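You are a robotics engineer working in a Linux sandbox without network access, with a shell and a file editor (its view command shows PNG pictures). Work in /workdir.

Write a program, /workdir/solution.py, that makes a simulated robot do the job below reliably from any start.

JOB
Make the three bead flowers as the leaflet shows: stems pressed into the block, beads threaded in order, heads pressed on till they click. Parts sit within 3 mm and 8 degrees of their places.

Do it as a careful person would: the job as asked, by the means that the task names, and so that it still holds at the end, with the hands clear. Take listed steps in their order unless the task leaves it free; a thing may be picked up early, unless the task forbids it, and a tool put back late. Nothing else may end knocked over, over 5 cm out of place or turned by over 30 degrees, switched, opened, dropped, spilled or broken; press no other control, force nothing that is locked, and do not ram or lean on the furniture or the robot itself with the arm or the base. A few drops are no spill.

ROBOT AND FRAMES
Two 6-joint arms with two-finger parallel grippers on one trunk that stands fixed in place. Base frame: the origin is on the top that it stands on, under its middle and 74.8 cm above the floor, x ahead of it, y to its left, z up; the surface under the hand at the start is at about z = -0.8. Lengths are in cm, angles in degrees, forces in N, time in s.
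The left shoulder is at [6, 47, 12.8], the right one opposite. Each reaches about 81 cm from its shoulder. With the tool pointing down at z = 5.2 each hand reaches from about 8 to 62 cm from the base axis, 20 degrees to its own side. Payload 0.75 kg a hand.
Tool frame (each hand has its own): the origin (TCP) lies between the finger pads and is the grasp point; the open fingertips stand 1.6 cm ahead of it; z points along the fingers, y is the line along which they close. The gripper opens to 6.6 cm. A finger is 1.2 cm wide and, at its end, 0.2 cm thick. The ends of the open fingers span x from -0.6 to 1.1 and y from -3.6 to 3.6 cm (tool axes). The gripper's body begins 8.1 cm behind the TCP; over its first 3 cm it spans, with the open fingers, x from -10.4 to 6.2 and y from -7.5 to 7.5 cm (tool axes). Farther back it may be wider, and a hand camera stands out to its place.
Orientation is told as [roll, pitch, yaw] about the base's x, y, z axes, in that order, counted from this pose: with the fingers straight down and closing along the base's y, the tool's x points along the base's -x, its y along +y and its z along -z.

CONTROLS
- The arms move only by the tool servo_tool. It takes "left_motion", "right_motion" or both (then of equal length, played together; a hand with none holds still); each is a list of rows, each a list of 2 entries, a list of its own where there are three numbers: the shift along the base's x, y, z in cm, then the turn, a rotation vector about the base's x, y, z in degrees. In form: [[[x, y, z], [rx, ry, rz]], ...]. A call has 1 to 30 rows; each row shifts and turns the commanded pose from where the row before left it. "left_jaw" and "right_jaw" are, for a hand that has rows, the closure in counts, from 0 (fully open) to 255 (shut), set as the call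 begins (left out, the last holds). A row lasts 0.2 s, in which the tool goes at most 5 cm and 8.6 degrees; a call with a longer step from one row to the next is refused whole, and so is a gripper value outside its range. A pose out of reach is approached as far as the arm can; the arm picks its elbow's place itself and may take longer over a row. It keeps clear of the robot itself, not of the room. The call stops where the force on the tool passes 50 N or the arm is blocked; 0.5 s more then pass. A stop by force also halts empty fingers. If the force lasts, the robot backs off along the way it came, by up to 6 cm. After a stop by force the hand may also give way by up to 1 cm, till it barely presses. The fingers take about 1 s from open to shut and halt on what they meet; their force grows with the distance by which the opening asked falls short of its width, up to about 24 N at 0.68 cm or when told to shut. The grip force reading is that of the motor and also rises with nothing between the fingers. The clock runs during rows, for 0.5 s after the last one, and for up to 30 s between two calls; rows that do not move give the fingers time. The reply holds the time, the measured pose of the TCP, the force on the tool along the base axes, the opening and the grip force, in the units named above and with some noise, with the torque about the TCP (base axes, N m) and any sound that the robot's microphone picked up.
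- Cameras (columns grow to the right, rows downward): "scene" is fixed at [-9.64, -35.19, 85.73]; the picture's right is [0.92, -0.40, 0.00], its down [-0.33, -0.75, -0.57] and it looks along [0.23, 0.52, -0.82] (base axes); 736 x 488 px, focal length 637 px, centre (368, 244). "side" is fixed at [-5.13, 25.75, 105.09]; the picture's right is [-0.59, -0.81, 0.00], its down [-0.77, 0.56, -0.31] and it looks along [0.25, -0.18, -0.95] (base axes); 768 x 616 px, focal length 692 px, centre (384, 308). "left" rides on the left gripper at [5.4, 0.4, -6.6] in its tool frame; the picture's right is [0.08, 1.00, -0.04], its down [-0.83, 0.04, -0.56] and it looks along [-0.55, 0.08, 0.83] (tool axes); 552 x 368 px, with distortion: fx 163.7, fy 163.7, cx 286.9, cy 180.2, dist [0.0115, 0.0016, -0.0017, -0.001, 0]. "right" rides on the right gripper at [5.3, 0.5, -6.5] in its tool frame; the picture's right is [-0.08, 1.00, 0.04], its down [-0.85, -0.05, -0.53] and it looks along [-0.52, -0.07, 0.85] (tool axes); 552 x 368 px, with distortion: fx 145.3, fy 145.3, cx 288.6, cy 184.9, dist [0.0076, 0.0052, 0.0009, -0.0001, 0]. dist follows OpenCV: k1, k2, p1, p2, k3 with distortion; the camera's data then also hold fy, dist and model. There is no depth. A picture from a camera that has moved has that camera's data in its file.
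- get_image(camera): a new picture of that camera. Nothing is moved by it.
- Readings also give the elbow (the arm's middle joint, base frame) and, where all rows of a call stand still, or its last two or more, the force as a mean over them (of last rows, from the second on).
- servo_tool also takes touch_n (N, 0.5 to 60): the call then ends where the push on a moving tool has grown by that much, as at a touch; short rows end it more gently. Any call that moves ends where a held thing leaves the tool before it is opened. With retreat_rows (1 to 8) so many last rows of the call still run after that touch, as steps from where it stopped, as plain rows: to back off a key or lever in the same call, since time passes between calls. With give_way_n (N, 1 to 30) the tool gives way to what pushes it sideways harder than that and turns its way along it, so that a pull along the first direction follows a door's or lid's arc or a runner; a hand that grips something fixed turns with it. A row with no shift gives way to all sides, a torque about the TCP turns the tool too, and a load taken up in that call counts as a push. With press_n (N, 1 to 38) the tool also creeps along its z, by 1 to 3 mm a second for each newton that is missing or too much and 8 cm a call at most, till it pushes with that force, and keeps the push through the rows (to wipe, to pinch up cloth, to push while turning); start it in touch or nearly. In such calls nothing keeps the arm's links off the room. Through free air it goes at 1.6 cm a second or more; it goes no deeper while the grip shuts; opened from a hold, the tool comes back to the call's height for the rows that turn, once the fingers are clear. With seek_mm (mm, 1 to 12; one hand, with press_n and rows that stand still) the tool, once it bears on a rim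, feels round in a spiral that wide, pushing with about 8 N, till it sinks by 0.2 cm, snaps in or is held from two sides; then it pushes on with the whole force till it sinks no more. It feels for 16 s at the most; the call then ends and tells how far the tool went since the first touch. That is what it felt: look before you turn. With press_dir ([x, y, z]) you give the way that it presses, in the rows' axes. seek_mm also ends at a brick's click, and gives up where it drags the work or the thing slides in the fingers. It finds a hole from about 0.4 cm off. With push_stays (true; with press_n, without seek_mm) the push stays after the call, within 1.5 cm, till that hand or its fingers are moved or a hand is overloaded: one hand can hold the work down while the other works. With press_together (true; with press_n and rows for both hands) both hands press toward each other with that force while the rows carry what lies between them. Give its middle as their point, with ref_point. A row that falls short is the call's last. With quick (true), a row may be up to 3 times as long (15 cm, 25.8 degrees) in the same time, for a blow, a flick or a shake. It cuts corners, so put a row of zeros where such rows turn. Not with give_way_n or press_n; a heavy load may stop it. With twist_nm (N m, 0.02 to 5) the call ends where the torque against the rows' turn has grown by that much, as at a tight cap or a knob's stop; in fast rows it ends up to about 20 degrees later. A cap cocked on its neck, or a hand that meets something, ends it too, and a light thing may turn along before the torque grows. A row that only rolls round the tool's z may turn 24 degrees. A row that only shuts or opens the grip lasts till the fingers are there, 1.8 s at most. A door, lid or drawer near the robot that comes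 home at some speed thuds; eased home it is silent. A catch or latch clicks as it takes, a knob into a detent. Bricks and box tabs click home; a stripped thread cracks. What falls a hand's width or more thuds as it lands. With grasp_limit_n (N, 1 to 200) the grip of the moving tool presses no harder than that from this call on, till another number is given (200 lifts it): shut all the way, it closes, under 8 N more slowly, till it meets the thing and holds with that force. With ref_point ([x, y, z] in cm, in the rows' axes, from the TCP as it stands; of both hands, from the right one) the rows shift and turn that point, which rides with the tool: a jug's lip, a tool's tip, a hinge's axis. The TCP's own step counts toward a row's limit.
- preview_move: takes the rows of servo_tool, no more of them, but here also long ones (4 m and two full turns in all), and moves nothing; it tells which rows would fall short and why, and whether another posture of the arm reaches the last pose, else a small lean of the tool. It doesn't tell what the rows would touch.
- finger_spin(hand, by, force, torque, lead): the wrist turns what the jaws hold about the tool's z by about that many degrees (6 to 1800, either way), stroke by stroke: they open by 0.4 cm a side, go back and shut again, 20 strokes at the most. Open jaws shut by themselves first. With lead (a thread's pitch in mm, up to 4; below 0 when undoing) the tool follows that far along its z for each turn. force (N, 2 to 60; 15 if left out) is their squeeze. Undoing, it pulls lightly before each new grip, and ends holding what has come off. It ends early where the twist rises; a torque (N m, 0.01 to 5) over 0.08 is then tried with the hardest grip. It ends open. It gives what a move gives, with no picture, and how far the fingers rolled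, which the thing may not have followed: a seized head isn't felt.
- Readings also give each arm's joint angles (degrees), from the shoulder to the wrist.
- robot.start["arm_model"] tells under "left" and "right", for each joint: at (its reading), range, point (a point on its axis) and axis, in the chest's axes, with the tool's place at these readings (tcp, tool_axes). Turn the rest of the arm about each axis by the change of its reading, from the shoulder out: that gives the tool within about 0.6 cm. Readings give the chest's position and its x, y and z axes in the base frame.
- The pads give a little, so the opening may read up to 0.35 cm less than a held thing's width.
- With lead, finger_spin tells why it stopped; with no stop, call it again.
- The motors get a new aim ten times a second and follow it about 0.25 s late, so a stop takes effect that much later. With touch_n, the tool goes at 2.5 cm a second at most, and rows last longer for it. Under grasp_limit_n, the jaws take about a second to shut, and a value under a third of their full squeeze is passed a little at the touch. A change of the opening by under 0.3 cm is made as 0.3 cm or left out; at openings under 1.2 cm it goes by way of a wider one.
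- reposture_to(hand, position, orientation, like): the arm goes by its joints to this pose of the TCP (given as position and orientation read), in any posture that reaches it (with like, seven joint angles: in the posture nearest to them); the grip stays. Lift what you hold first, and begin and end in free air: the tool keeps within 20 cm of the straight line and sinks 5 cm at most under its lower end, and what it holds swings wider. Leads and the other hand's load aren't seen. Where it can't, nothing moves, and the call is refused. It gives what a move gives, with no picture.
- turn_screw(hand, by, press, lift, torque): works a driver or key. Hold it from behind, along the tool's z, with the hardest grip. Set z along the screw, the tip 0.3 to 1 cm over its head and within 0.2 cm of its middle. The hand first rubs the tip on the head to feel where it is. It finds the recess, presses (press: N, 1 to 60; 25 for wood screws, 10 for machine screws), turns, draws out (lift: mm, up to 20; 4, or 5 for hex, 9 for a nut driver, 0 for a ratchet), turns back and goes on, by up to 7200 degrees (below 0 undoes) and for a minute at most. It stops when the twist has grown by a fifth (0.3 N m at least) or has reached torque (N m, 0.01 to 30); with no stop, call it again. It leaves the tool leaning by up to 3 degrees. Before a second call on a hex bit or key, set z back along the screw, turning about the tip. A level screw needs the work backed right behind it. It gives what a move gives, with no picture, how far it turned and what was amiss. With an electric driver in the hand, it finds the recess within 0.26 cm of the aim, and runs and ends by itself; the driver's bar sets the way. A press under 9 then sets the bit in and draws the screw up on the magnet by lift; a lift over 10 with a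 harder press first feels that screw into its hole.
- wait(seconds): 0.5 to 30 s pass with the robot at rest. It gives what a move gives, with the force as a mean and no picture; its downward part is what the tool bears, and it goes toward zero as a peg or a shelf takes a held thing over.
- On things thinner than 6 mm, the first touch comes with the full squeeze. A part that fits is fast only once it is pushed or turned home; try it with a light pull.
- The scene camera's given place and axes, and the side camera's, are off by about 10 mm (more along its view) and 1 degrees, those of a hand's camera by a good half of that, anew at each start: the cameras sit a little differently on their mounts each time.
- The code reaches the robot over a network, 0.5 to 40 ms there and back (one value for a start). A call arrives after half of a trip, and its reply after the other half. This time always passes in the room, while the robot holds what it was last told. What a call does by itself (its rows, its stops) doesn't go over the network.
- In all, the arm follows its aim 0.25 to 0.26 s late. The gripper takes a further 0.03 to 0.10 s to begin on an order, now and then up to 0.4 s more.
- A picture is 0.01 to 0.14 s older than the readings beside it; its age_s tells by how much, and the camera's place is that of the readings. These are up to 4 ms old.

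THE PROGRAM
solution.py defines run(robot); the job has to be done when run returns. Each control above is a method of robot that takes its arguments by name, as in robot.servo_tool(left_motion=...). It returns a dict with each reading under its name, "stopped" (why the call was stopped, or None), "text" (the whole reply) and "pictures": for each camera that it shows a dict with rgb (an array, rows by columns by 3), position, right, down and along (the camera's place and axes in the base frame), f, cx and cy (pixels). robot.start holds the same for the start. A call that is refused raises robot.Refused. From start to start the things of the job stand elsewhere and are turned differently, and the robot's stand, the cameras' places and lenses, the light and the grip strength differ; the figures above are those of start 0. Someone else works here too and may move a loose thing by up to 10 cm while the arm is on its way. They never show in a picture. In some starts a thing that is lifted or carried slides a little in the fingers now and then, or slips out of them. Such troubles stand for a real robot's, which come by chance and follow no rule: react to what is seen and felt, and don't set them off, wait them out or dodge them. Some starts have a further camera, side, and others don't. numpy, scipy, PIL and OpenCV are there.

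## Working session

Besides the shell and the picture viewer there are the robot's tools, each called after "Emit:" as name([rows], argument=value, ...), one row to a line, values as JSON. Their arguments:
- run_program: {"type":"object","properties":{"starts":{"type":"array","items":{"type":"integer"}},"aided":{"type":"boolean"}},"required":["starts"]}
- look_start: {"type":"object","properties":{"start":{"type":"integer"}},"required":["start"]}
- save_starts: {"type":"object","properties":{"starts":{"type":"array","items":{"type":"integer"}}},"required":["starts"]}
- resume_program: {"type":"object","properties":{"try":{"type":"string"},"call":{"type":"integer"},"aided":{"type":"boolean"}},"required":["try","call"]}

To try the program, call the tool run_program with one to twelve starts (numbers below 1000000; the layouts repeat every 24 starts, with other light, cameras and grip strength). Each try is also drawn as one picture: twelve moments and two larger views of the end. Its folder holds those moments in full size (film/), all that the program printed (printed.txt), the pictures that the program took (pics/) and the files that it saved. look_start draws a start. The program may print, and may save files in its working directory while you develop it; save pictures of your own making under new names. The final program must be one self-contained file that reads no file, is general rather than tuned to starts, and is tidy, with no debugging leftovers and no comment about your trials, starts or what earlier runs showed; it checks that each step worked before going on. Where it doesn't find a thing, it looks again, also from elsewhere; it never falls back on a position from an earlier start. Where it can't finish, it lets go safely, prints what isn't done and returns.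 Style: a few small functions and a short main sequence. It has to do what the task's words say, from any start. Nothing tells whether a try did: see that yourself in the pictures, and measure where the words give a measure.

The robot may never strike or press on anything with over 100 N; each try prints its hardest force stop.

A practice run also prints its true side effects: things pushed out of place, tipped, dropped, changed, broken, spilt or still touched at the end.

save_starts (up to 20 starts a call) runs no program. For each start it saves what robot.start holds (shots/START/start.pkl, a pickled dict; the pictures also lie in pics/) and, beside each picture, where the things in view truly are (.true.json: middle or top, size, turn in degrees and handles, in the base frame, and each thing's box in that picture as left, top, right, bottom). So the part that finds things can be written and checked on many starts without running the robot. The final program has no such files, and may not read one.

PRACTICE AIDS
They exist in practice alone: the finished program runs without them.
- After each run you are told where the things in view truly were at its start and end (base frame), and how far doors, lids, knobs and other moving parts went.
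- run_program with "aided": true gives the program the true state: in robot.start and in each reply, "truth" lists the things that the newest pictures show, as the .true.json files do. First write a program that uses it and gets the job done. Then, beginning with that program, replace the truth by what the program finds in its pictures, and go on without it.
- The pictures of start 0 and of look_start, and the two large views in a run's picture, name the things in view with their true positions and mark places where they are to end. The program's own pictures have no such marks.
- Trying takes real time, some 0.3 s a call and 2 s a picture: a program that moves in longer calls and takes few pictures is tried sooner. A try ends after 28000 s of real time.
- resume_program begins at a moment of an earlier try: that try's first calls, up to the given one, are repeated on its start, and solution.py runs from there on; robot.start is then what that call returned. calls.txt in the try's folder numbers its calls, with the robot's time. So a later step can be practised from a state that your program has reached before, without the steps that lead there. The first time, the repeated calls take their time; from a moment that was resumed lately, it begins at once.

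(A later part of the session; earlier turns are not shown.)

Emit:
run_program(starts=[120,121,122,123,124,125], aided=true)

```text
start 120: the program ran to its end; ended at 1357 s after 1157 calls; force stops 0; side effects: none; picture: runs/033_start120/film.png
truly, at the start (base frame, cm): flower block middle [32.2, 12.3, 0.8], turned -107.0 degrees; round bead middle [21.5, -0.4, 0.3], turned 167.0 degrees; disc bead middle [13.6, 24.7, -0.2], turned -56.0 degrees; round bead middle [44.3, 11.0, 0.3], turned 152.0 degrees; cube bead middle [0.7, -9.6, 0.2], turned -97.0 degrees; round bead middle [24.9, -5.9, 0.3], turned -177.0 degrees; barrel bead middle [13.4, 11.3, 0.5], turned -71.0 degrees; disc bead middle [12.1, 32.5, -0.2], turned -151.0 degrees; round bead middle [16.1, -12.4, 0.3], turned 88.0 degrees; barrel bead middle [47.4, 20.4, 0.5], turned -8.0 degrees; round bead middle [14.4, 15.7, 0.3], turned 86.0 degrees; cube bead middle [29.2, 36.4, 0.2], turned 78.0 degrees; round bead middle [34.4, -19.0, 0.3], turned -108.0 degrees; short stem middle [45.5, 41.3, 4.4], turned -24.0 degrees; forget-me-not head middle [31.0, -2.9, 0.7], turned -91.0 degrees; long stem middle [50.4, 37.6, 6.7], turned -126.0 degrees
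truly, at the end (base frame, cm): flower block middle [32.5, 12.2, 0.8], turned -108.0 degrees; round bead middle [30.4, 5.5, 10.2], turned -151.0 degrees; disc bead middle [34.6, 18.9, 5.2], turned -41.0 degrees; round bead middle [30.3, 5.5, 6.1], turned 132.0 degrees; cube bead middle [30.3, 5.5, 8.2], turned -129.0 degrees; round bead middle [24.9, -5.9, 0.3], turned -177.0 degrees; barrel bead middle [13.2, 11.5, 0.5], turned -67.0 degrees; disc bead middle [12.1, 32.5, -0.2], turned -151.0 degrees; round bead middle [16.1, -12.4, 0.3], turned 88.0 degrees; barrel bead middle [30.3, 5.5, 3.8], turned -32.0 degrees; round bead middle [34.6, 18.9, 6.8], turned 123.0 degrees; cube bead middle [29.2, 36.4, 0.2], turned 78.0 degrees; round bead middle [34.6, 18.9, 3.5], turned -29.0 degrees; short stem middle [34.6, 19.0, 4.8], turned -3.0 degrees; forget-me-not head middle [34.6, 19.0, 9.6], turned -130.0 degrees; long stem middle [19.7, 32.4, -0.5], turned 61.0 degrees

start 121: the program ran to its end; ended at 1375 s after 1148 calls; force stops 0; side effects: none; picture: runs/033_start121/film.png
truly, at the start (base frame, cm): flower block middle [35.5, 9.1, 1.1], turned -101.0 degrees; round bead middle [27.0, -9.6, 0.5], turned -15.0 degrees; disc bead middle [25.7, 0.0, 0.1], turned -36.0 degrees; round bead middle [48.7, 23.0, 0.5], turned 5.0 degrees; cube bead middle [33.5, -16.0, 0.5], turned -13.0 degrees; round bead middle [13.3, 17.9, 0.5], turned -160.0 degrees; barrel bead middle [27.9, -15.9, 0.8], turned -102.0 degrees; disc bead middle [51.6, 55.1, 0.1], turned -91.0 degrees; round bead middle [45.6, 12.4, 0.5], turned 154.0 degrees; barrel bead middle [26.7, 25.2, 0.8], turned 25.0 degrees; round bead middle [31.1, 53.1, 0.5], turned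 -109.0 degrees; cube bead middle [41.9, -2.2, 0.5], turned -154.0 degrees; round bead middle [22.5, 17.9, 0.5], turned -20.0 degrees; short stem middle [42.4, 44.0, 4.5], turned 129.0 degrees; forget-me-not head middle [21.3, 36.1, 0.9], turned -173.0 degrees; long stem middle [47.4, 41.1, 6.8], turned -119.0 degrees
truly, at the end (base frame, cm): flower block middle [35.7, 9.0, 1.1], turned -101.0 degrees; round bead middle [34.3, 2.2, 10.3], turned -23.0 degrees; disc bead middle [35.7, 9.0, 9.9], turned -62.0 degrees; round bead middle [34.2, 2.2, 6.2], turned -13.0 degrees; cube bead middle [34.3, 2.2, 8.3], turned 98.0 degrees; round bead middle [13.3, 17.9, 0.5], turned -160.0 degrees; barrel bead middle [35.7, 9.0, 8.0], turned 1.0 degrees; disc bead middle [51.6, 55.1, 0.1], turned -91.0 degrees; round bead middle [35.7, 9.1, 11.5], turned 123.0 degrees; barrel bead middle [34.3, 2.2, 3.9], turned 0.0 degrees; round bead middle [31.1, 53.1, 0.5], turned -109.0 degrees; cube bead middle [35.7, 9.0, 3.6], turned 34.0 degrees; round bead middle [35.7, 9.1, 5.6], turned -25.0 degrees; short stem middle [45.4, 24.6, -0.2], turned -152.0 degrees; forget-me-not head middle [21.3, 36.1, 0.9], turned -173.0 degrees; long stem middle [35.7, 9.0, 7.2], turned -159.0 degrees

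start 122: the program ran to its end; ended at 1784 s after 1390 calls; force stops 0; side effects: none; picture: runs/033_start122/film.png
truly, at the start (base frame, cm): flower block middle [29.8, 7.4, 1.2], turned 86.0 degrees; round bead middle [48.0, 35.5, 0.7], turned 52.0 degrees; disc bead middle [28.9, 23.5, 0.2], turned -7.0 degrees; round bead middle [30.6, -21.9, 0.7], turned 121.0 degrees; cube bead middle [38.8, 23.1, 0.6], turned 108.0 degrees; round bead middle [30.4, -11.5, 0.7], turned -14.0 degrees; barrel bead middle [16.7, 21.7, 0.9], turned -62.0 degrees; disc bead middle [21.3, 26.8, 0.2], turned 8.0 degrees; round bead middle [12.1, 11.6, 0.7], turned -12.0 degrees; barrel bead middle [8.4, 0.5, 0.9], turned -136.0 degrees; round bead middle [21.7, 13.3, 0.7], turned 90.0 degrees; cube bead middle [37.9, 13.2, 0.6], turned -154.0 degrees; round bead middle [12.8, -14.5, 0.7], turned 177.0 degrees; short stem middle [28.1, 45.8, 4.9], turned 124.0 degrees; forget-me-not head middle [40.0, 3.2, 1.1], turned 86.0 degrees; long stem middle [40.5, 42.9, 7.3], turned -103.0 degrees
truly, at the end (base frame, cm): flower block middle [29.7, 7.3, 1.2], turned 86.0 degrees; round bead middle [29.3, 0.0, 4.0], turned 37.0 degrees; disc bead middle [28.9, 23.5, 0.2], turned -7.0 degrees; round bead middle [29.2, 0.1, 7.4], turned 170.0 degrees; cube bead middle [30.2, 14.6, 8.8], turned 123.0 degrees; round bead middle [30.3, 14.5, 10.9], turned 127.0 degrees; barrel bead middle [16.7, 21.7, 0.9], turned -62.0 degrees; disc bead middle [29.2, 0.1, 5.7], turned 12.0 degrees; round bead middle [12.1, 11.6, 0.7], turned -12.0 degrees; barrel bead middle [30.3, 14.6, 4.2], turned -93.0 degrees; round bead middle [30.3, 14.6, 6.7], turned 150.0 degrees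; cube bead middle [37.9, 13.2, 0.6], turned -154.0 degrees; round bead middle [12.8, -14.5, 0.7], turned 177.0 degrees; short stem middle [29.2, 0.1, 5.3], turned 71.0 degrees; forget-me-not head middle [42.0, -0.9, 1.3], turned 36.0 degrees; long stem middle [40.5, 19.0, -0.1], turned -39.0 degrees

start 123: the program ran to its end; ended at 1618 s after 1387 calls; force stops 0; side effects: none; picture: runs/033_start123/film.png
truly, at the start (base frame, cm): flower block middle [36.2, 21.4, 0.9], turned 168.0 degrees; round bead middle [40.3, 40.3, 0.3], turned 8.0 degrees; disc bead middle [18.4, 3.7, -0.2], turned -74.0 degrees; round bead middle [46.2, -1.4, 0.3], turned 96.0 degrees; cube bead middle [37.3, -7.8, 0.2], turned 119.0 degrees; round bead middle [26.2, 11.4, 0.3], turned 149.0 degrees; barrel bead middle [10.8, -5.4, 0.5], turned 93.0 degrees; disc bead middle [18.2, 60.7, -0.2], turned -39.0 degrees; round bead middle [23.9, 40.8, 0.3], turned 11.0 degrees; barrel bead middle [7.5, 29.3, 0.5], turned 154.0 degrees; round bead middle [17.2, 13.1, 0.3], turned 142.0 degrees; cube bead middle [38.7, 12.4, 0.2], turned 10.0 degrees; round bead middle [30.9, 33.0, 0.3], turned -64.0 degrees; short stem middle [29.8, 55.5, 4.6], turned -80.0 degrees; forget-me-not head middle [36.4, 47.1, 0.7], turned -136.0 degrees; long stem middle [41.2, 61.9, 7.1], turned -60.0 degrees
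truly, at the end (base frame, cm): flower block middle [36.3, 21.4, 0.9], turned 168.0 degrees; round bead middle [41.2, 36.7, 0.3], turned 33.0 degrees; disc bead middle [36.3, 21.4, 10.4], turned -37.0 degrees; round bead middle [29.0, 22.9, 6.5], turned 97.0 degrees; cube bead middle [29.0, 23.0, 8.6], turned 124.0 degrees; round bead middle [29.0, 23.0, 10.8], turned -16.0 degrees; barrel bead middle [36.3, 21.4, 8.3], turned -22.0 degrees; disc bead middle [18.2, 60.7, -0.2], turned -39.0 degrees; round bead middle [36.2, 21.4, 12.1], turned 27.0 degrees; barrel bead middle [29.0, 23.0, 4.0], turned -113.0 degrees; round bead middle [17.2, 13.1, 0.3], turned 142.0 degrees; cube bead middle [36.3, 21.5, 3.6], turned -45.0 degrees; round bead middle [36.3, 21.4, 5.8], turned -131.0 degrees; short stem middle [10.9, 15.2, -0.5], turned -142.0 degrees; forget-me-not head middle [36.4, 47.1, 0.7], turned -136.0 degrees; long stem middle [36.3, 21.4, 7.5], turned -60.0 degrees

start 124: the program ran to its end; ended at 610 s after 445 calls; force stops 0; side effects: none; picture: runs/033_start124/film.png
truly, at the start (base frame, cm): flower block middle [24.2, 11.1, 1.2], turned 1.0 degrees; round bead middle [36.3, 55.5, 0.7], turned 165.0 degrees; disc bead middle [38.0, 1.9, 0.3], turned 169.0 degrees; round bead middle [30.8, -7.2, 0.7], turned -48.0 degrees; cube bead middle [40.8, 39.8, 0.7], turned 3.0 degrees; round bead middle [32.2, -1.8, 0.7], turned -133.0 degrees; barrel bead middle [26.9, -9.4, 1.0], turned 45.0 degrees; disc bead middle [26.2, 47.8, 0.3], turned -108.0 degrees; round bead middle [57.3, 49.1, 0.7], turned 83.0 degrees; barrel bead middle [22.1, 34.7, 1.0], turned -83.0 degrees; round bead middle [42.8, 11.3, 0.7], turned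 4.0 degrees; cube bead middle [47.6, 38.3, 0.7], turned -33.0 degrees; round bead middle [44.0, -12.4, 0.7], turned -134.0 degrees; short stem middle [35.3, 48.5, 4.7], turned 34.0 degrees; forget-me-not head middle [34.1, -13.5, 1.1], turned -19.0 degrees; long stem middle [46.5, 45.4, 7.0], turned -105.0 degrees
truly, at the end (base frame, cm): flower block middle [24.2, 11.1, 1.2], turned 1.0 degrees; round bead middle [36.3, 55.5, 0.7], turned 165.0 degrees; disc bead middle [38.0, 1.9, 0.3], turned 169.0 degrees; round bead middle [30.8, -7.2, 0.7], turned -48.0 degrees; cube bead middle [40.8, 39.8, 0.7], turned 3.0 degrees; round bead middle [32.2, -1.8, 0.7], turned -133.0 degrees; barrel bead middle [26.9, -9.4, 1.0], turned 45.0 degrees; disc bead middle [26.2, 47.8, 0.3], turned -108.0 degrees; round bead middle [57.3, 49.1, 0.7], turned 83.0 degrees; barrel bead middle [22.1, 34.7, 1.0], turned -83.0 degrees; round bead middle [42.8, 11.3, 0.7], turned 4.0 degrees; cube bead middle [47.6, 38.3, 0.7], turned -33.0 degrees; round bead middle [44.0, -12.4, 0.7], turned -134.0 degrees; short stem middle [29.9, 29.1, 0.0], turned -134.0 degrees; forget-me-not head middle [34.1, -13.5, 1.1], turned -19.0 degrees; long stem middle [46.5, 45.5, 7.0], turned -104.0 degrees

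start 125: the program ran to its end; ended at 1691 s after 1428 calls; force stops 1, the hardest at 61 N; side effects: none; picture: runs/033_start125/film.png
truly, at the start (base frame, cm): flower block middle [27.0, 21.3, 1.1], turned -88.0 degrees; round bead middle [33.6, 3.7, 0.6], turned -115.0 degrees; disc bead middle [20.0, 35.6, 0.1], turned 165.0 degrees; round bead middle [36.0, 28.7, 0.6], turned 138.0 degrees; cube bead middle [21.1, 5.3, 0.5], turned 97.0 degrees; round bead middle [40.6, 28.8, 0.6], turned 37.0 degrees; barrel bead middle [10.3, 32.1, 0.8], turned -6.0 degrees; disc bead middle [52.9, 50.6, 0.1], turned 87.0 degrees; round bead middle [25.7, 38.0, 0.6], turned -5.0 degrees; barrel bead middle [35.4, 15.4, 0.8], turned -159.0 degrees; round bead middle [9.1, 15.8, 0.6], turned 141.0 degrees; cube bead middle [9.4, -12.4, 0.5], turned -174.0 degrees; round bead middle [41.8, 3.5, 0.6], turned 114.0 degrees; short stem middle [29.8, 57.8, 4.8], turned 89.0 degrees; forget-me-not head middle [42.5, 11.8, 1.0], turned 98.0 degrees; long stem middle [35.8, 60.1, 7.2], turned -68.0 degrees
truly, at the end (base frame, cm): flower block middle [26.9, 21.2, 1.1], turned -87.0 degrees; round bead middle [27.2, 14.0, 10.8], turned -122.0 degrees; disc bead middle [26.9, 21.3, 10.3], turned 156.0 degrees; round bead middle [36.0, 28.7, 0.6], turned 138.0 degrees; cube bead middle [26.9, 21.2, 3.8], turned 126.0 degrees; round bead middle [40.6, 28.8, 0.6], turned 37.0 degrees; barrel bead middle [26.9, 21.3, 8.4], turned 155.0 degrees; disc bead middle [52.9, 50.6, 0.1], turned 87.0 degrees; round bead middle [27.0, 21.3, 12.0], turned 1.0 degrees; barrel bead middle [27.3, 14.1, 4.1], turned 141.0 degrees; round bead middle [27.3, 14.1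, 6.6], turned -177.0 degrees; cube bead middle [27.2, 13.9, 8.7], turned -144.0 degrees; round bead middle [27.0, 21.2, 5.9], turned 106.0 degrees; short stem middle [13.4, 24.0, -0.2], turned -164.0 degrees; forget-me-not head middle [42.5, 11.8, 1.0], turned 98.0 degrees; long stem middle [26.9, 21.2, 7.6], turned -61.0 degrees
```

```bash
cd /workdir && ls src runs | head -80 && wc -l src/*.py
```

```text
runs:
003_start0
004_start12
004_start2
005_start26
005_start36
006_start2
007_start2
008_start2
009_start2
010_start2
011_start2
012_start2
013_start2
014_start2
015_start2
016_start2
017_start2
018_start2
019_start2
020_start2
021_start48
021_start49
021_start51
021_start52
022_start72
022_start73
022_start74
022_start75
022_start76
022_start77
022_start78
022_start79
022_start80
022_start81
022_start82
022_start83
023_start75
023_start81
024_start75
024_start81
025_start75
025_start81
026_start75
026_start81
027_start75
028_start75
028_start81
029_start84
029_start85
029_start86
029_start87
029_start88
029_start89
030_start108
030_start109
030_start111
030_start90
030_start91
030_start92
030_start93
030_start94
030_start95
031_start100
031_start101
031_start102
031_start103
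031_start104
031_start106
031_start107
031_start118
031_start119
031_start96
031_start97
031_start98
032_start73
032_start76
032_start81
032_start86
032_start88
  298 src/a_arm.py
  207 src/b_view.py
   79 src/c_cal.py
  148 src/d_parts.py
  129 src/e_survey.py
  284 src/f_scene.py
  269 src/g_plan.py
  194 src/h_act.py
  152 src/i_main.py
 1760 total
```

```bash
cd /workdir && for d in runs/033_*; do echo "== $d"; grep -nE "DROP|GIVEUP|DONE|Traceback|Error|not done|Not done" $d/out.txt $d/printed.txt | cut -c1-220; done; cat exp/e_slip.py
```

```text
== runs/033_start120
runs/033_start120/out.txt:67:[184 204s] DROP green stem [41.87 20.39 18.71]
runs/033_start120/out.txt:107:[495 616s] GIVEUP the green stem could not be handled
runs/033_start120/out.txt:114:[523 650s] DROP green bead [ 30.66 -12.44   7.31]
runs/033_start120/out.txt:137:[667 830s] DROP orange bead [20.4  20.87 10.12]
runs/033_start120/out.txt:201:[1001 1169s] DROP blue head [26.81  6.16 22.04]
runs/033_start120/out.txt:236:[1155 1352s] DONE [0, 7, 0]
== runs/033_start121
runs/033_start121/out.txt:44:[68 108s] DROP yellow stem [41.58 24.85 14.45]
runs/033_start121/out.txt:85:[275 391s] GIVEUP the yellow stem could not be handled
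runs/033_start121/out.txt:227:[928 1087s] DROP white head [41.4  12.31 18.12]
runs/033_start121/out.txt:282:[1146 1372s] DONE [5, 0, 0]
== runs/033_start122
runs/033_start122/out.txt:58:[179 200s] DROP green stem [41.14 28.89 19.55]
runs/033_start122/out.txt:76:[388 483s] GIVEUP the green stem could not be handled
runs/033_start122/out.txt:99:[495 596s] DROP pink bead [31.51 -9.29 12.73]
runs/033_start122/out.txt:123:[626 748s] DROP teal bead [19.67  4.53 12.23]
runs/033_start122/out.txt:168:[885 1038s] DROP green bead [32.61  4.89 17.74]
runs/033_start122/out.txt:198:[1042 1244s] DROP blue head [32.89  0.14 14.3 ]
runs/033_start122/out.txt:232:[1247 1559s] GIVEUP the blue head could not be handled
runs/033_start122/out.txt:237:[1265 1601s] DROP white head [38.73 24.64 11.12]
runs/033_start122/out.txt:269:[1388 1781s] DONE [1, 7, 0]
== runs/033_start123
runs/033_start123/out.txt:31:[68 96s] DROP yellow stem [41.12 42.26 16.09]
runs/033_start123/out.txt:77:[389 518s] GIVEUP the yellow stem could not be handled
runs/033_start123/out.txt:144:[672 780s] DROP green bead [27.16 13.83  9.94]
runs/033_start123/out.txt:164:[786 914s] DROP purple bead [38.42 14.66 13.43]
runs/033_start123/out.txt:200:[973 1126s] DROP yellow bead [27.56  5.61 15.37]
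runs/033_start123/out.txt:245:[1203 1374s] DROP white head [33.95 25.01 20.88]
runs/033_start123/out.txt:288:[1385 1615s] DONE [5, 0, 0]
== runs/033_start124
runs/033_start124/out.txt:62:[118 183s] DROP yellow stem [33.08 26.95 14.68]
runs/033_start124/out.txt:102:[445 610s] GIVEUP the yellow stem could not be handled
runs/033_start124/out.txt:104:    say('GIVEUP',e);lost.append(flower);B.withdraw()
runs/033_start124/out.txt:112:TypeError: unsupported operand type(s) for +: 'NoneType' and 'float'
== runs/033_start125
runs/033_start125/out.txt:40:[68 104s] DROP yellow stem [32.34 46.26 14.4 ]
runs/033_start125/out.txt:90:[407 576s] GIVEUP the yellow stem could not be handled
runs/033_start125/out.txt:187:[821 952s] DROP yellow bead [13.26 26.3  12.04]
runs/033_start125/out.txt:246:[1079 1248s] DROP white head [27.88  5.98 16.  ]
runs/033_start125/out.txt:292:[1291 1536s] DROP red head [35.53 42.98  7.93]
runs/033_start125/out.txt:321:[1426 1688s] DONE [5, 0, 0]


_travel=travel;VICTIMS=[];_rng=None
def travel(arm,room,pose,gap):
    if arm.load and _B.part in VICTIMS:
        VICTIMS.remove(_B.part);goal=arm.joints_for(pose);way=[arm.goal]+list(room.route(arm,goal,gap))
        k=int(np.argmax([norm(flat(arm.tool(a).p-arm.tool(b).p)) for a,b in zip(way,way[1:])]));a,b=way[k:k+2];t=_rng.uniform(.2,.7)
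        arm.play(way[1:k+1]+[a+t*(b-a)]);say('DROP',arm.load,arm.pose.p);arm.play([a+(t+.15)*(b-a)]*2,arm.gap+.8);arm.grip(0)
        raise Failed('slipped')
    _travel(arm,room,pose,gap)
def run(robot):
    global _B,_rng
    _B=B=Builder(robot);B.get_bearings();B.make_room();S=B.scene;_rng=np.random.default_rng(int(abs(S.block.p[0])*1000))
    for sort,n in(('stem',1),('bead',3),('head',2)):
        P=[p for p in S.parts if p.sort==sort];VICTIMS.extend(P[i] for i in _rng.permutation(len(P))[:n])
    lost=[]
    for sort in ("stem", "bead", "head"):
        for flower in sorted(S.flowers, key=lambda flower: flower.parts[0].height):
            while flower not in lost and flower.to_do and flower.to_do[0].sort == sort:
                try: B.add(flower)
                except B.troubles as e:
                    say('GIVEUP',e);lost.append(flower);B.withdraw()
    say('DONE',[len(f.to_do) for f in S.flowers]);B.withdraw()
```

```bash
cd /workdir && cat src/a_arm.py
```

```text
"""Builds the three bead flowers. Lengths are in cm, angles in degrees, forces in N."""
import copy
import functools
import itertools
import time
from dataclasses import dataclass, field, replace

import cv2
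import numpy as np
from scipy import ndimage
from scipy.spatial.transform import Rotation

X, Y, Z = np.eye(3)
DOWN = np.diag([-1.0, 1.0, -1.0])
RANDOM = np.random.default_rng(0)


class Failed(Exception):
    """A step did not work out."""


# ---------------------------------------------------------------- geometry

def norm(v):
    return np.linalg.norm(v, axis=-1)


def unit(v):
    return v / np.maximum(norm(v), 1e-9)[..., None]


def flat(v):
    return v * [1, 1, 0]


def turn(vector):
    """Rotation matrix of a rotation vector."""
    return cv2.Rodrigues(np.radians(vector))[0]


def turn_between(start, end):
    return Rotation.from_matrix(end @ start.T).as_rotvec(degrees=True)


def angle(a, b):
    return np.degrees(np.arctan2(max((a @ a) * (b @ b) - (a @ b) ** 2, 0) ** 0.5, a @ b))


def swing(a, b):
    """The smallest rotation that takes direction a to direction b."""
    return turn(unit(np.cross(a, b)) * angle(a, b))


def heading(v):
    return np.degrees(np.arctan2(v[1], v[0]))


def wrap(degrees, period=360):
    return (degrees + period / 2) % period - period / 2


def circle(count):
    t = np.linspace(0, 2 * np.pi, count, endpoint=False)
    return np.c_[np.cos(t), np.sin(t), 0 * t]


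def lattice(*axes):
    return np.stack(np.meshgrid(*axes, indexing="ij"), -1).reshape(-1, len(axes)).astype(float)


def damped_solve(matrix, target, damping=0.06):
    return np.linalg.solve(matrix.T @ matrix + damping**2 * np.eye(matrix.shape[1]), matrix.T @ target)


@dataclass
class Pose:
    p: np.ndarray
    R: np.ndarray = field(default_factory=lambda: np.eye(3))

    def __call__(self, points):
        return self.p + np.asarray(points) @ self.R.T

    def __mul__(self, other):
        return Pose(self(other.p), self.R @ other.R)

    def __add__(self, shift):
        return Pose(self.p + shift, self.R)

    @property
    def inv(self):
        return Pose(-self.p @ self.R, self.R.T)

    @property
    def axis(self):
        return self.R[:, 2]

    def towards(self, other, share):
        return Pose(self.p + share * (other.p - self.p), turn(share * turn_between(self.R, other.R)) @ self.R)


@dataclass(eq=False)
class Solid:
    """A box whose upright edges may be rounded."""
    pose: Pose
    half: np.ndarray
    rounding: float = 0.0

    @property
    def points(self):
        corners = lattice(*[np.linspace(-1, 1, 5)] * 3) * (self.half - self.rounding * (X + Y))
        return self.pose((corners[:, None] + self.rounding * circle(8)).reshape(-1, 3))

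    def distance(self, points):
        x, y, z = np.moveaxis(abs((points - self.pose.p) @ self.pose.R) - self.half, -1, 0)
        return corner_distance(corner_distance(x + self.rounding, y + self.rounding) - self.rounding, z)


def corner_distance(a, b):
    return np.hypot(np.maximum(a, 0), np.maximum(b, 0)) + np.minimum(np.maximum(a, b), 0)


# ---------------------------------------------------------------- arms

UPPER_ARM, FOREARM, HAND = np.array([5.955, 0, 30]), 30.0, 19.98
FULL_GAP, FINGERTIP = 6.6, 1.6
JOINTS = [0, 1, 3, 4, 5, 6]
STIFFNESS = np.radians([43, 265, 227, 78, 37, 10]) * 100   # N cm for each degree
FRICTION = np.array([0.35, 0.45, 0.3, 0.05, 0.1, 0.1])     # degrees by which a joint trails its aim
SAG, SAG_PER_CM = np.array([0, 0, 0.25, 0, 0.15, 0]), np.array([0, 0.025, 0, 0, 0, 0])
ROW_LIMITS, SINK_STEP = np.array([4.5, 8.3]), 0.4


class Arm:
    """One arm. Poses are true poses: the calibrated joint offsets are taken into account."""
    heard = ""   # what the robot's microphone picked up since the last part was offered to a flower

    def __init__(self, robot, side):
        model = robot.start["arm_model"][side]
        self.robot, self.side = robot, side
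        self.sign = model["axis"][0][2]
        self.shoulder = np.add(model["point"][1], robot.start["chest position"])
        self.limits = np.array(model["range"])[JOINTS]
        self.offsets, self.balance = np.zeros(6), np.ones(3)
        self.load = None   # the part in the fingers, placed in the tool's frame
        self.read(robot.start)
        self.forget_aim()
        self.mount = self.told_mount = self.pose.inv * camera_pose(robot.start["pictures"][side])

    def links(self, q):
        """Frames at the shoulder, the elbow, the wrist and the TCP."""
        upper = Pose(self.shoulder, turn(Z * self.sign * q[0]) @ turn(Y * q[1]))
        fore = upper * Pose(UPPER_ARM, turn(Y * q[2]))
        wrist = fore * Pose(Z * FOREARM, turn(Z * self.sign * q[3]) @ turn(Y * q[4]))
        return upper, fore, wrist, wrist * Pose(Z * HAND, turn(Z * self.sign * q[5]))

    def tool(self, q):
        return self.links(q)[3]

    def jacobian(self, q):
        """Shift and turn of the tool for one degree of each joint."""
        upper, fore, wrist, tool = self.links(q)
        axes = np.array([self.sign * Z, upper.R[:, 1], fore.R[:, 1],
                         self.sign * fore.axis, wrist.R[:, 1], self.sign * tool.axis])
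        levers = tool.p - np.array([upper.p, upper.p, fore.p, wrist.p, wrist.p, wrist.p])
        return np.c_[np.radians(np.cross(axes, levers)), axes].T

    def joints_for(self, pose, spare=1.0):
        """Joint angles for a tool pose, or None where it is out of reach."""
        reach = pose.p - HAND * pose.axis - self.shoulder
        span, upper = norm(reach), norm(UPPER_ARM)
        if not 8 < span < upper + FOREARM - 0.5 - 0.1 * spare:
            return None
        lean = angle(reach, Z) - np.degrees(np.arccos((span**2 + upper**2 - FOREARM**2) / (2 * span * upper)))
        fore = angle(reach, Z) + np.degrees(np.arccos((span**2 + FOREARM**2 - upper**2) / (2 * span * FOREARM)))
        lean -= angle(UPPER_ARM, Z)
        w = (turn(Z * heading(reach)) @ turn(Y * fore)).T @ pose.R
        q = np.array([self.sign * heading(reach), lean, fore - lean, self.sign * heading(w[:, 2]),
                      angle(w[:, 2], Z), self.sign * heading([-w[2, 0], w[2, 1]])])
        inside = np.all((q - self.offsets > self.limits[:, 0] + spare) & (q - self.offsets < self.limits[:, 1] - spare))
        return q if inside and q[4] > 8 + spare and abs(q[3]) < 110 else None

    @property
    def joints(self):
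        return self.q + self.offsets

    @property
    def pose(self):
        return self.tool(self.joints)

    def sharpened(self, q, told):
        """Rounded joint readings, made finer by the reading of the tool's pose."""
        rough, weights = self.tool(q), np.repeat([20.0, 3.0], 3)
        miss = np.r_[told.p - rough.p, turn_between(rough.R, told.R)]
        return q + damped_solve(self.jacobian(q) * weights[:, None], miss * weights, 1)

    def read(self, reply):
        def get(name):
            return np.array(reply[f"{self.side}_{name}"])
        told = Pose(get("position"), Rotation.from_euler("xyz", get("orientation"), degrees=True).as_matrix() @ DOWN)
        self.q = self.sharpened(get("joint angles")[JOINTS], told)
        self.gap, self.push = float(get("finger_gap")), get("ft_force")[2]
        Arm.heard += str(reply.get("heard") or "")

    def forget_aim(self):
        self.aim, self.goal, self.way, self.lead = self.q, self.joints, np.zeros(6), np.zeros(6)

    def sync(self):
        """Makes the pose that the motors aim at equal to the present one, and thereby known."""
        pose = self.tool(self.q)
        self.forget_aim()
        self.read(self.robot.reposture_to(
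            hand=self.side, position=pose.p.tolist(), like=np.insert(self.q, 2, 0).tolist(),
            orientation=Rotation.from_matrix(pose.R @ DOWN).as_euler("xyz", degrees=True).tolist()))

    def rows_to(self, q):
        """Rows that turn the joints evenly to q, aiming beyond it by their friction and sag."""
        self.way = np.clip(self.way + (q - self.goal) / 0.04, -1, 1)
        sag = SAG + SAG_PER_CM * norm(flat(self.links(q)[2].p - self.shoulder))
        start, self.aim, self.goal = self.aim, q - self.offsets + self.lead + FRICTION * self.way - sag, q
        count = 1
        while True:
            poses = [self.tool(between) for between in np.linspace(start, self.aim, count + 1)]
            rows = np.array([[b.p - a.p, turn_between(a.R, b.R)] for a, b in zip(poses, poses[1:])])
            load = np.max(norm(rows) / ROW_LIMITS)
            if load <= 1:
                return rows.tolist()
            count = int(np.ceil(count * load))

    def play(self, path, gap=None):
        """Sends the joints through a list of postures; gap sets the opening of the fingers first."""
        jaw = {} if gap is None else {f"{self.side}_jaw": int(np.clip(255 * (1 - gap / FULL_GAP), 0, 255))}
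        rows = [row for q in path for row in self.rows_to(q)]
        for first in range(0, len(rows), 30):
            reply = self.robot.servo_tool(**{f"{self.side}_motion": rows[first:first + 30]}, **jaw)
            self.read(reply)
            if reply["stopped"] or "would meet" in reply["text"]:
                self.forget_aim()
                raise Failed(reply["stopped"] or "the robot is in its own way")

    def grip(self, gap):
        self.play([self.goal] * 3, gap)

    def postures(self, start, end, step):
        """Joint angles along a straight line of the tool; None for those out of reach."""
        count = int(max(norm(end.p - start.p), norm(turn_between(start.R, end.R)) / 2) / step) + 1
        return [self.joints_for(start.towards(end, (i + 1) / count), 0) for i in range(count)]

    def line(self, pose, step=3.0, gap=None):
        path = self.postures(self.tool(self.goal), pose, step)
        if any(q is None for q in path):
            raise Failed(f"out of the {self.side} arm's reach")
        self.play(path, gap)

    def steer(self, point, goal, gain=0.7):
        """Learns by how much a point of the tool misses its place. The wrist, which sticks least, mends it sideways."""
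        pose, jacobian = self.pose, self.jacobian(self.joints)
        miss = np.clip(goal(point) - pose(point), -0.7, 0.7) * gain
        moves = jacobian[:3] + np.cross(np.radians(jacobian[3:].T), pose.R @ point).T
        self.lead = self.lead + damped_solve(jacobian, [0, 0, 0.7 * miss[2], 0, 0, 0])
        self.lead[3:5] += damped_solve(moves[:2, 3:5], miss[:2])

    def sink(self, pose, point=np.zeros(3), steps=4):
        """Comes down onto a pose in short steps, so that no joint sticks or reverses, and steers on the way."""
        self.line(pose + steps * SINK_STEP * Z, 2)
        for left in range(steps - 1, -1, -1):
            self.steer(point, self.tool(self.goal))
            self.line(pose + left * SINK_STEP * Z)

    def probe(self, pose, depth):
        """Goes gently down from a pose, and tells how far the tool got before something resisted."""
        idle = self.push
        DEV["probe"] = []  #DEV
        for step in np.arange(0.1, depth, 0.3):
            self.line(pose + -step * Z)
            DEV["probe"].append(f"{self.pose.p[2] - pose.p[2]:.2f}/{self.push - idle:.0f}")  #DEV
            if self.push - idle > 4.5:
                say("      probe", *DEV["probe"])  #DEV
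                return pose.p[2] - self.pose.p[2]
        say("      probe", *DEV["probe"])  #DEV
        return np.inf

    def press(self, pose, force):
        """Bends the soft joints just so far that the tool pushes straight down through a pose with that force."""
        pose += Z * (self.pose.p - pose.p)
        self.steer(FINGERTIP * Z, pose)
        q = self.joints_for(pose, 0)
        q = q + np.degrees(self.jacobian(q)[2] * -force) / STIFFNESS
        self.play(np.linspace(self.goal, q, 3)[1:])


def tool_pose(position, yaw, tilt):
    """The tool with its camera looking towards the yaw and its fingers tilted that way from straight down."""
    return Pose(np.array(position, float), turn(Z * yaw) @ turn(-Y * tilt) @ DOWN)


def camera_pose(picture):
    axes = np.stack([picture[name] for name in ("right", "down", "along")], 1)
    return Pose(np.array(picture["position"], float), Rotation.from_matrix(axes).as_matrix())
```

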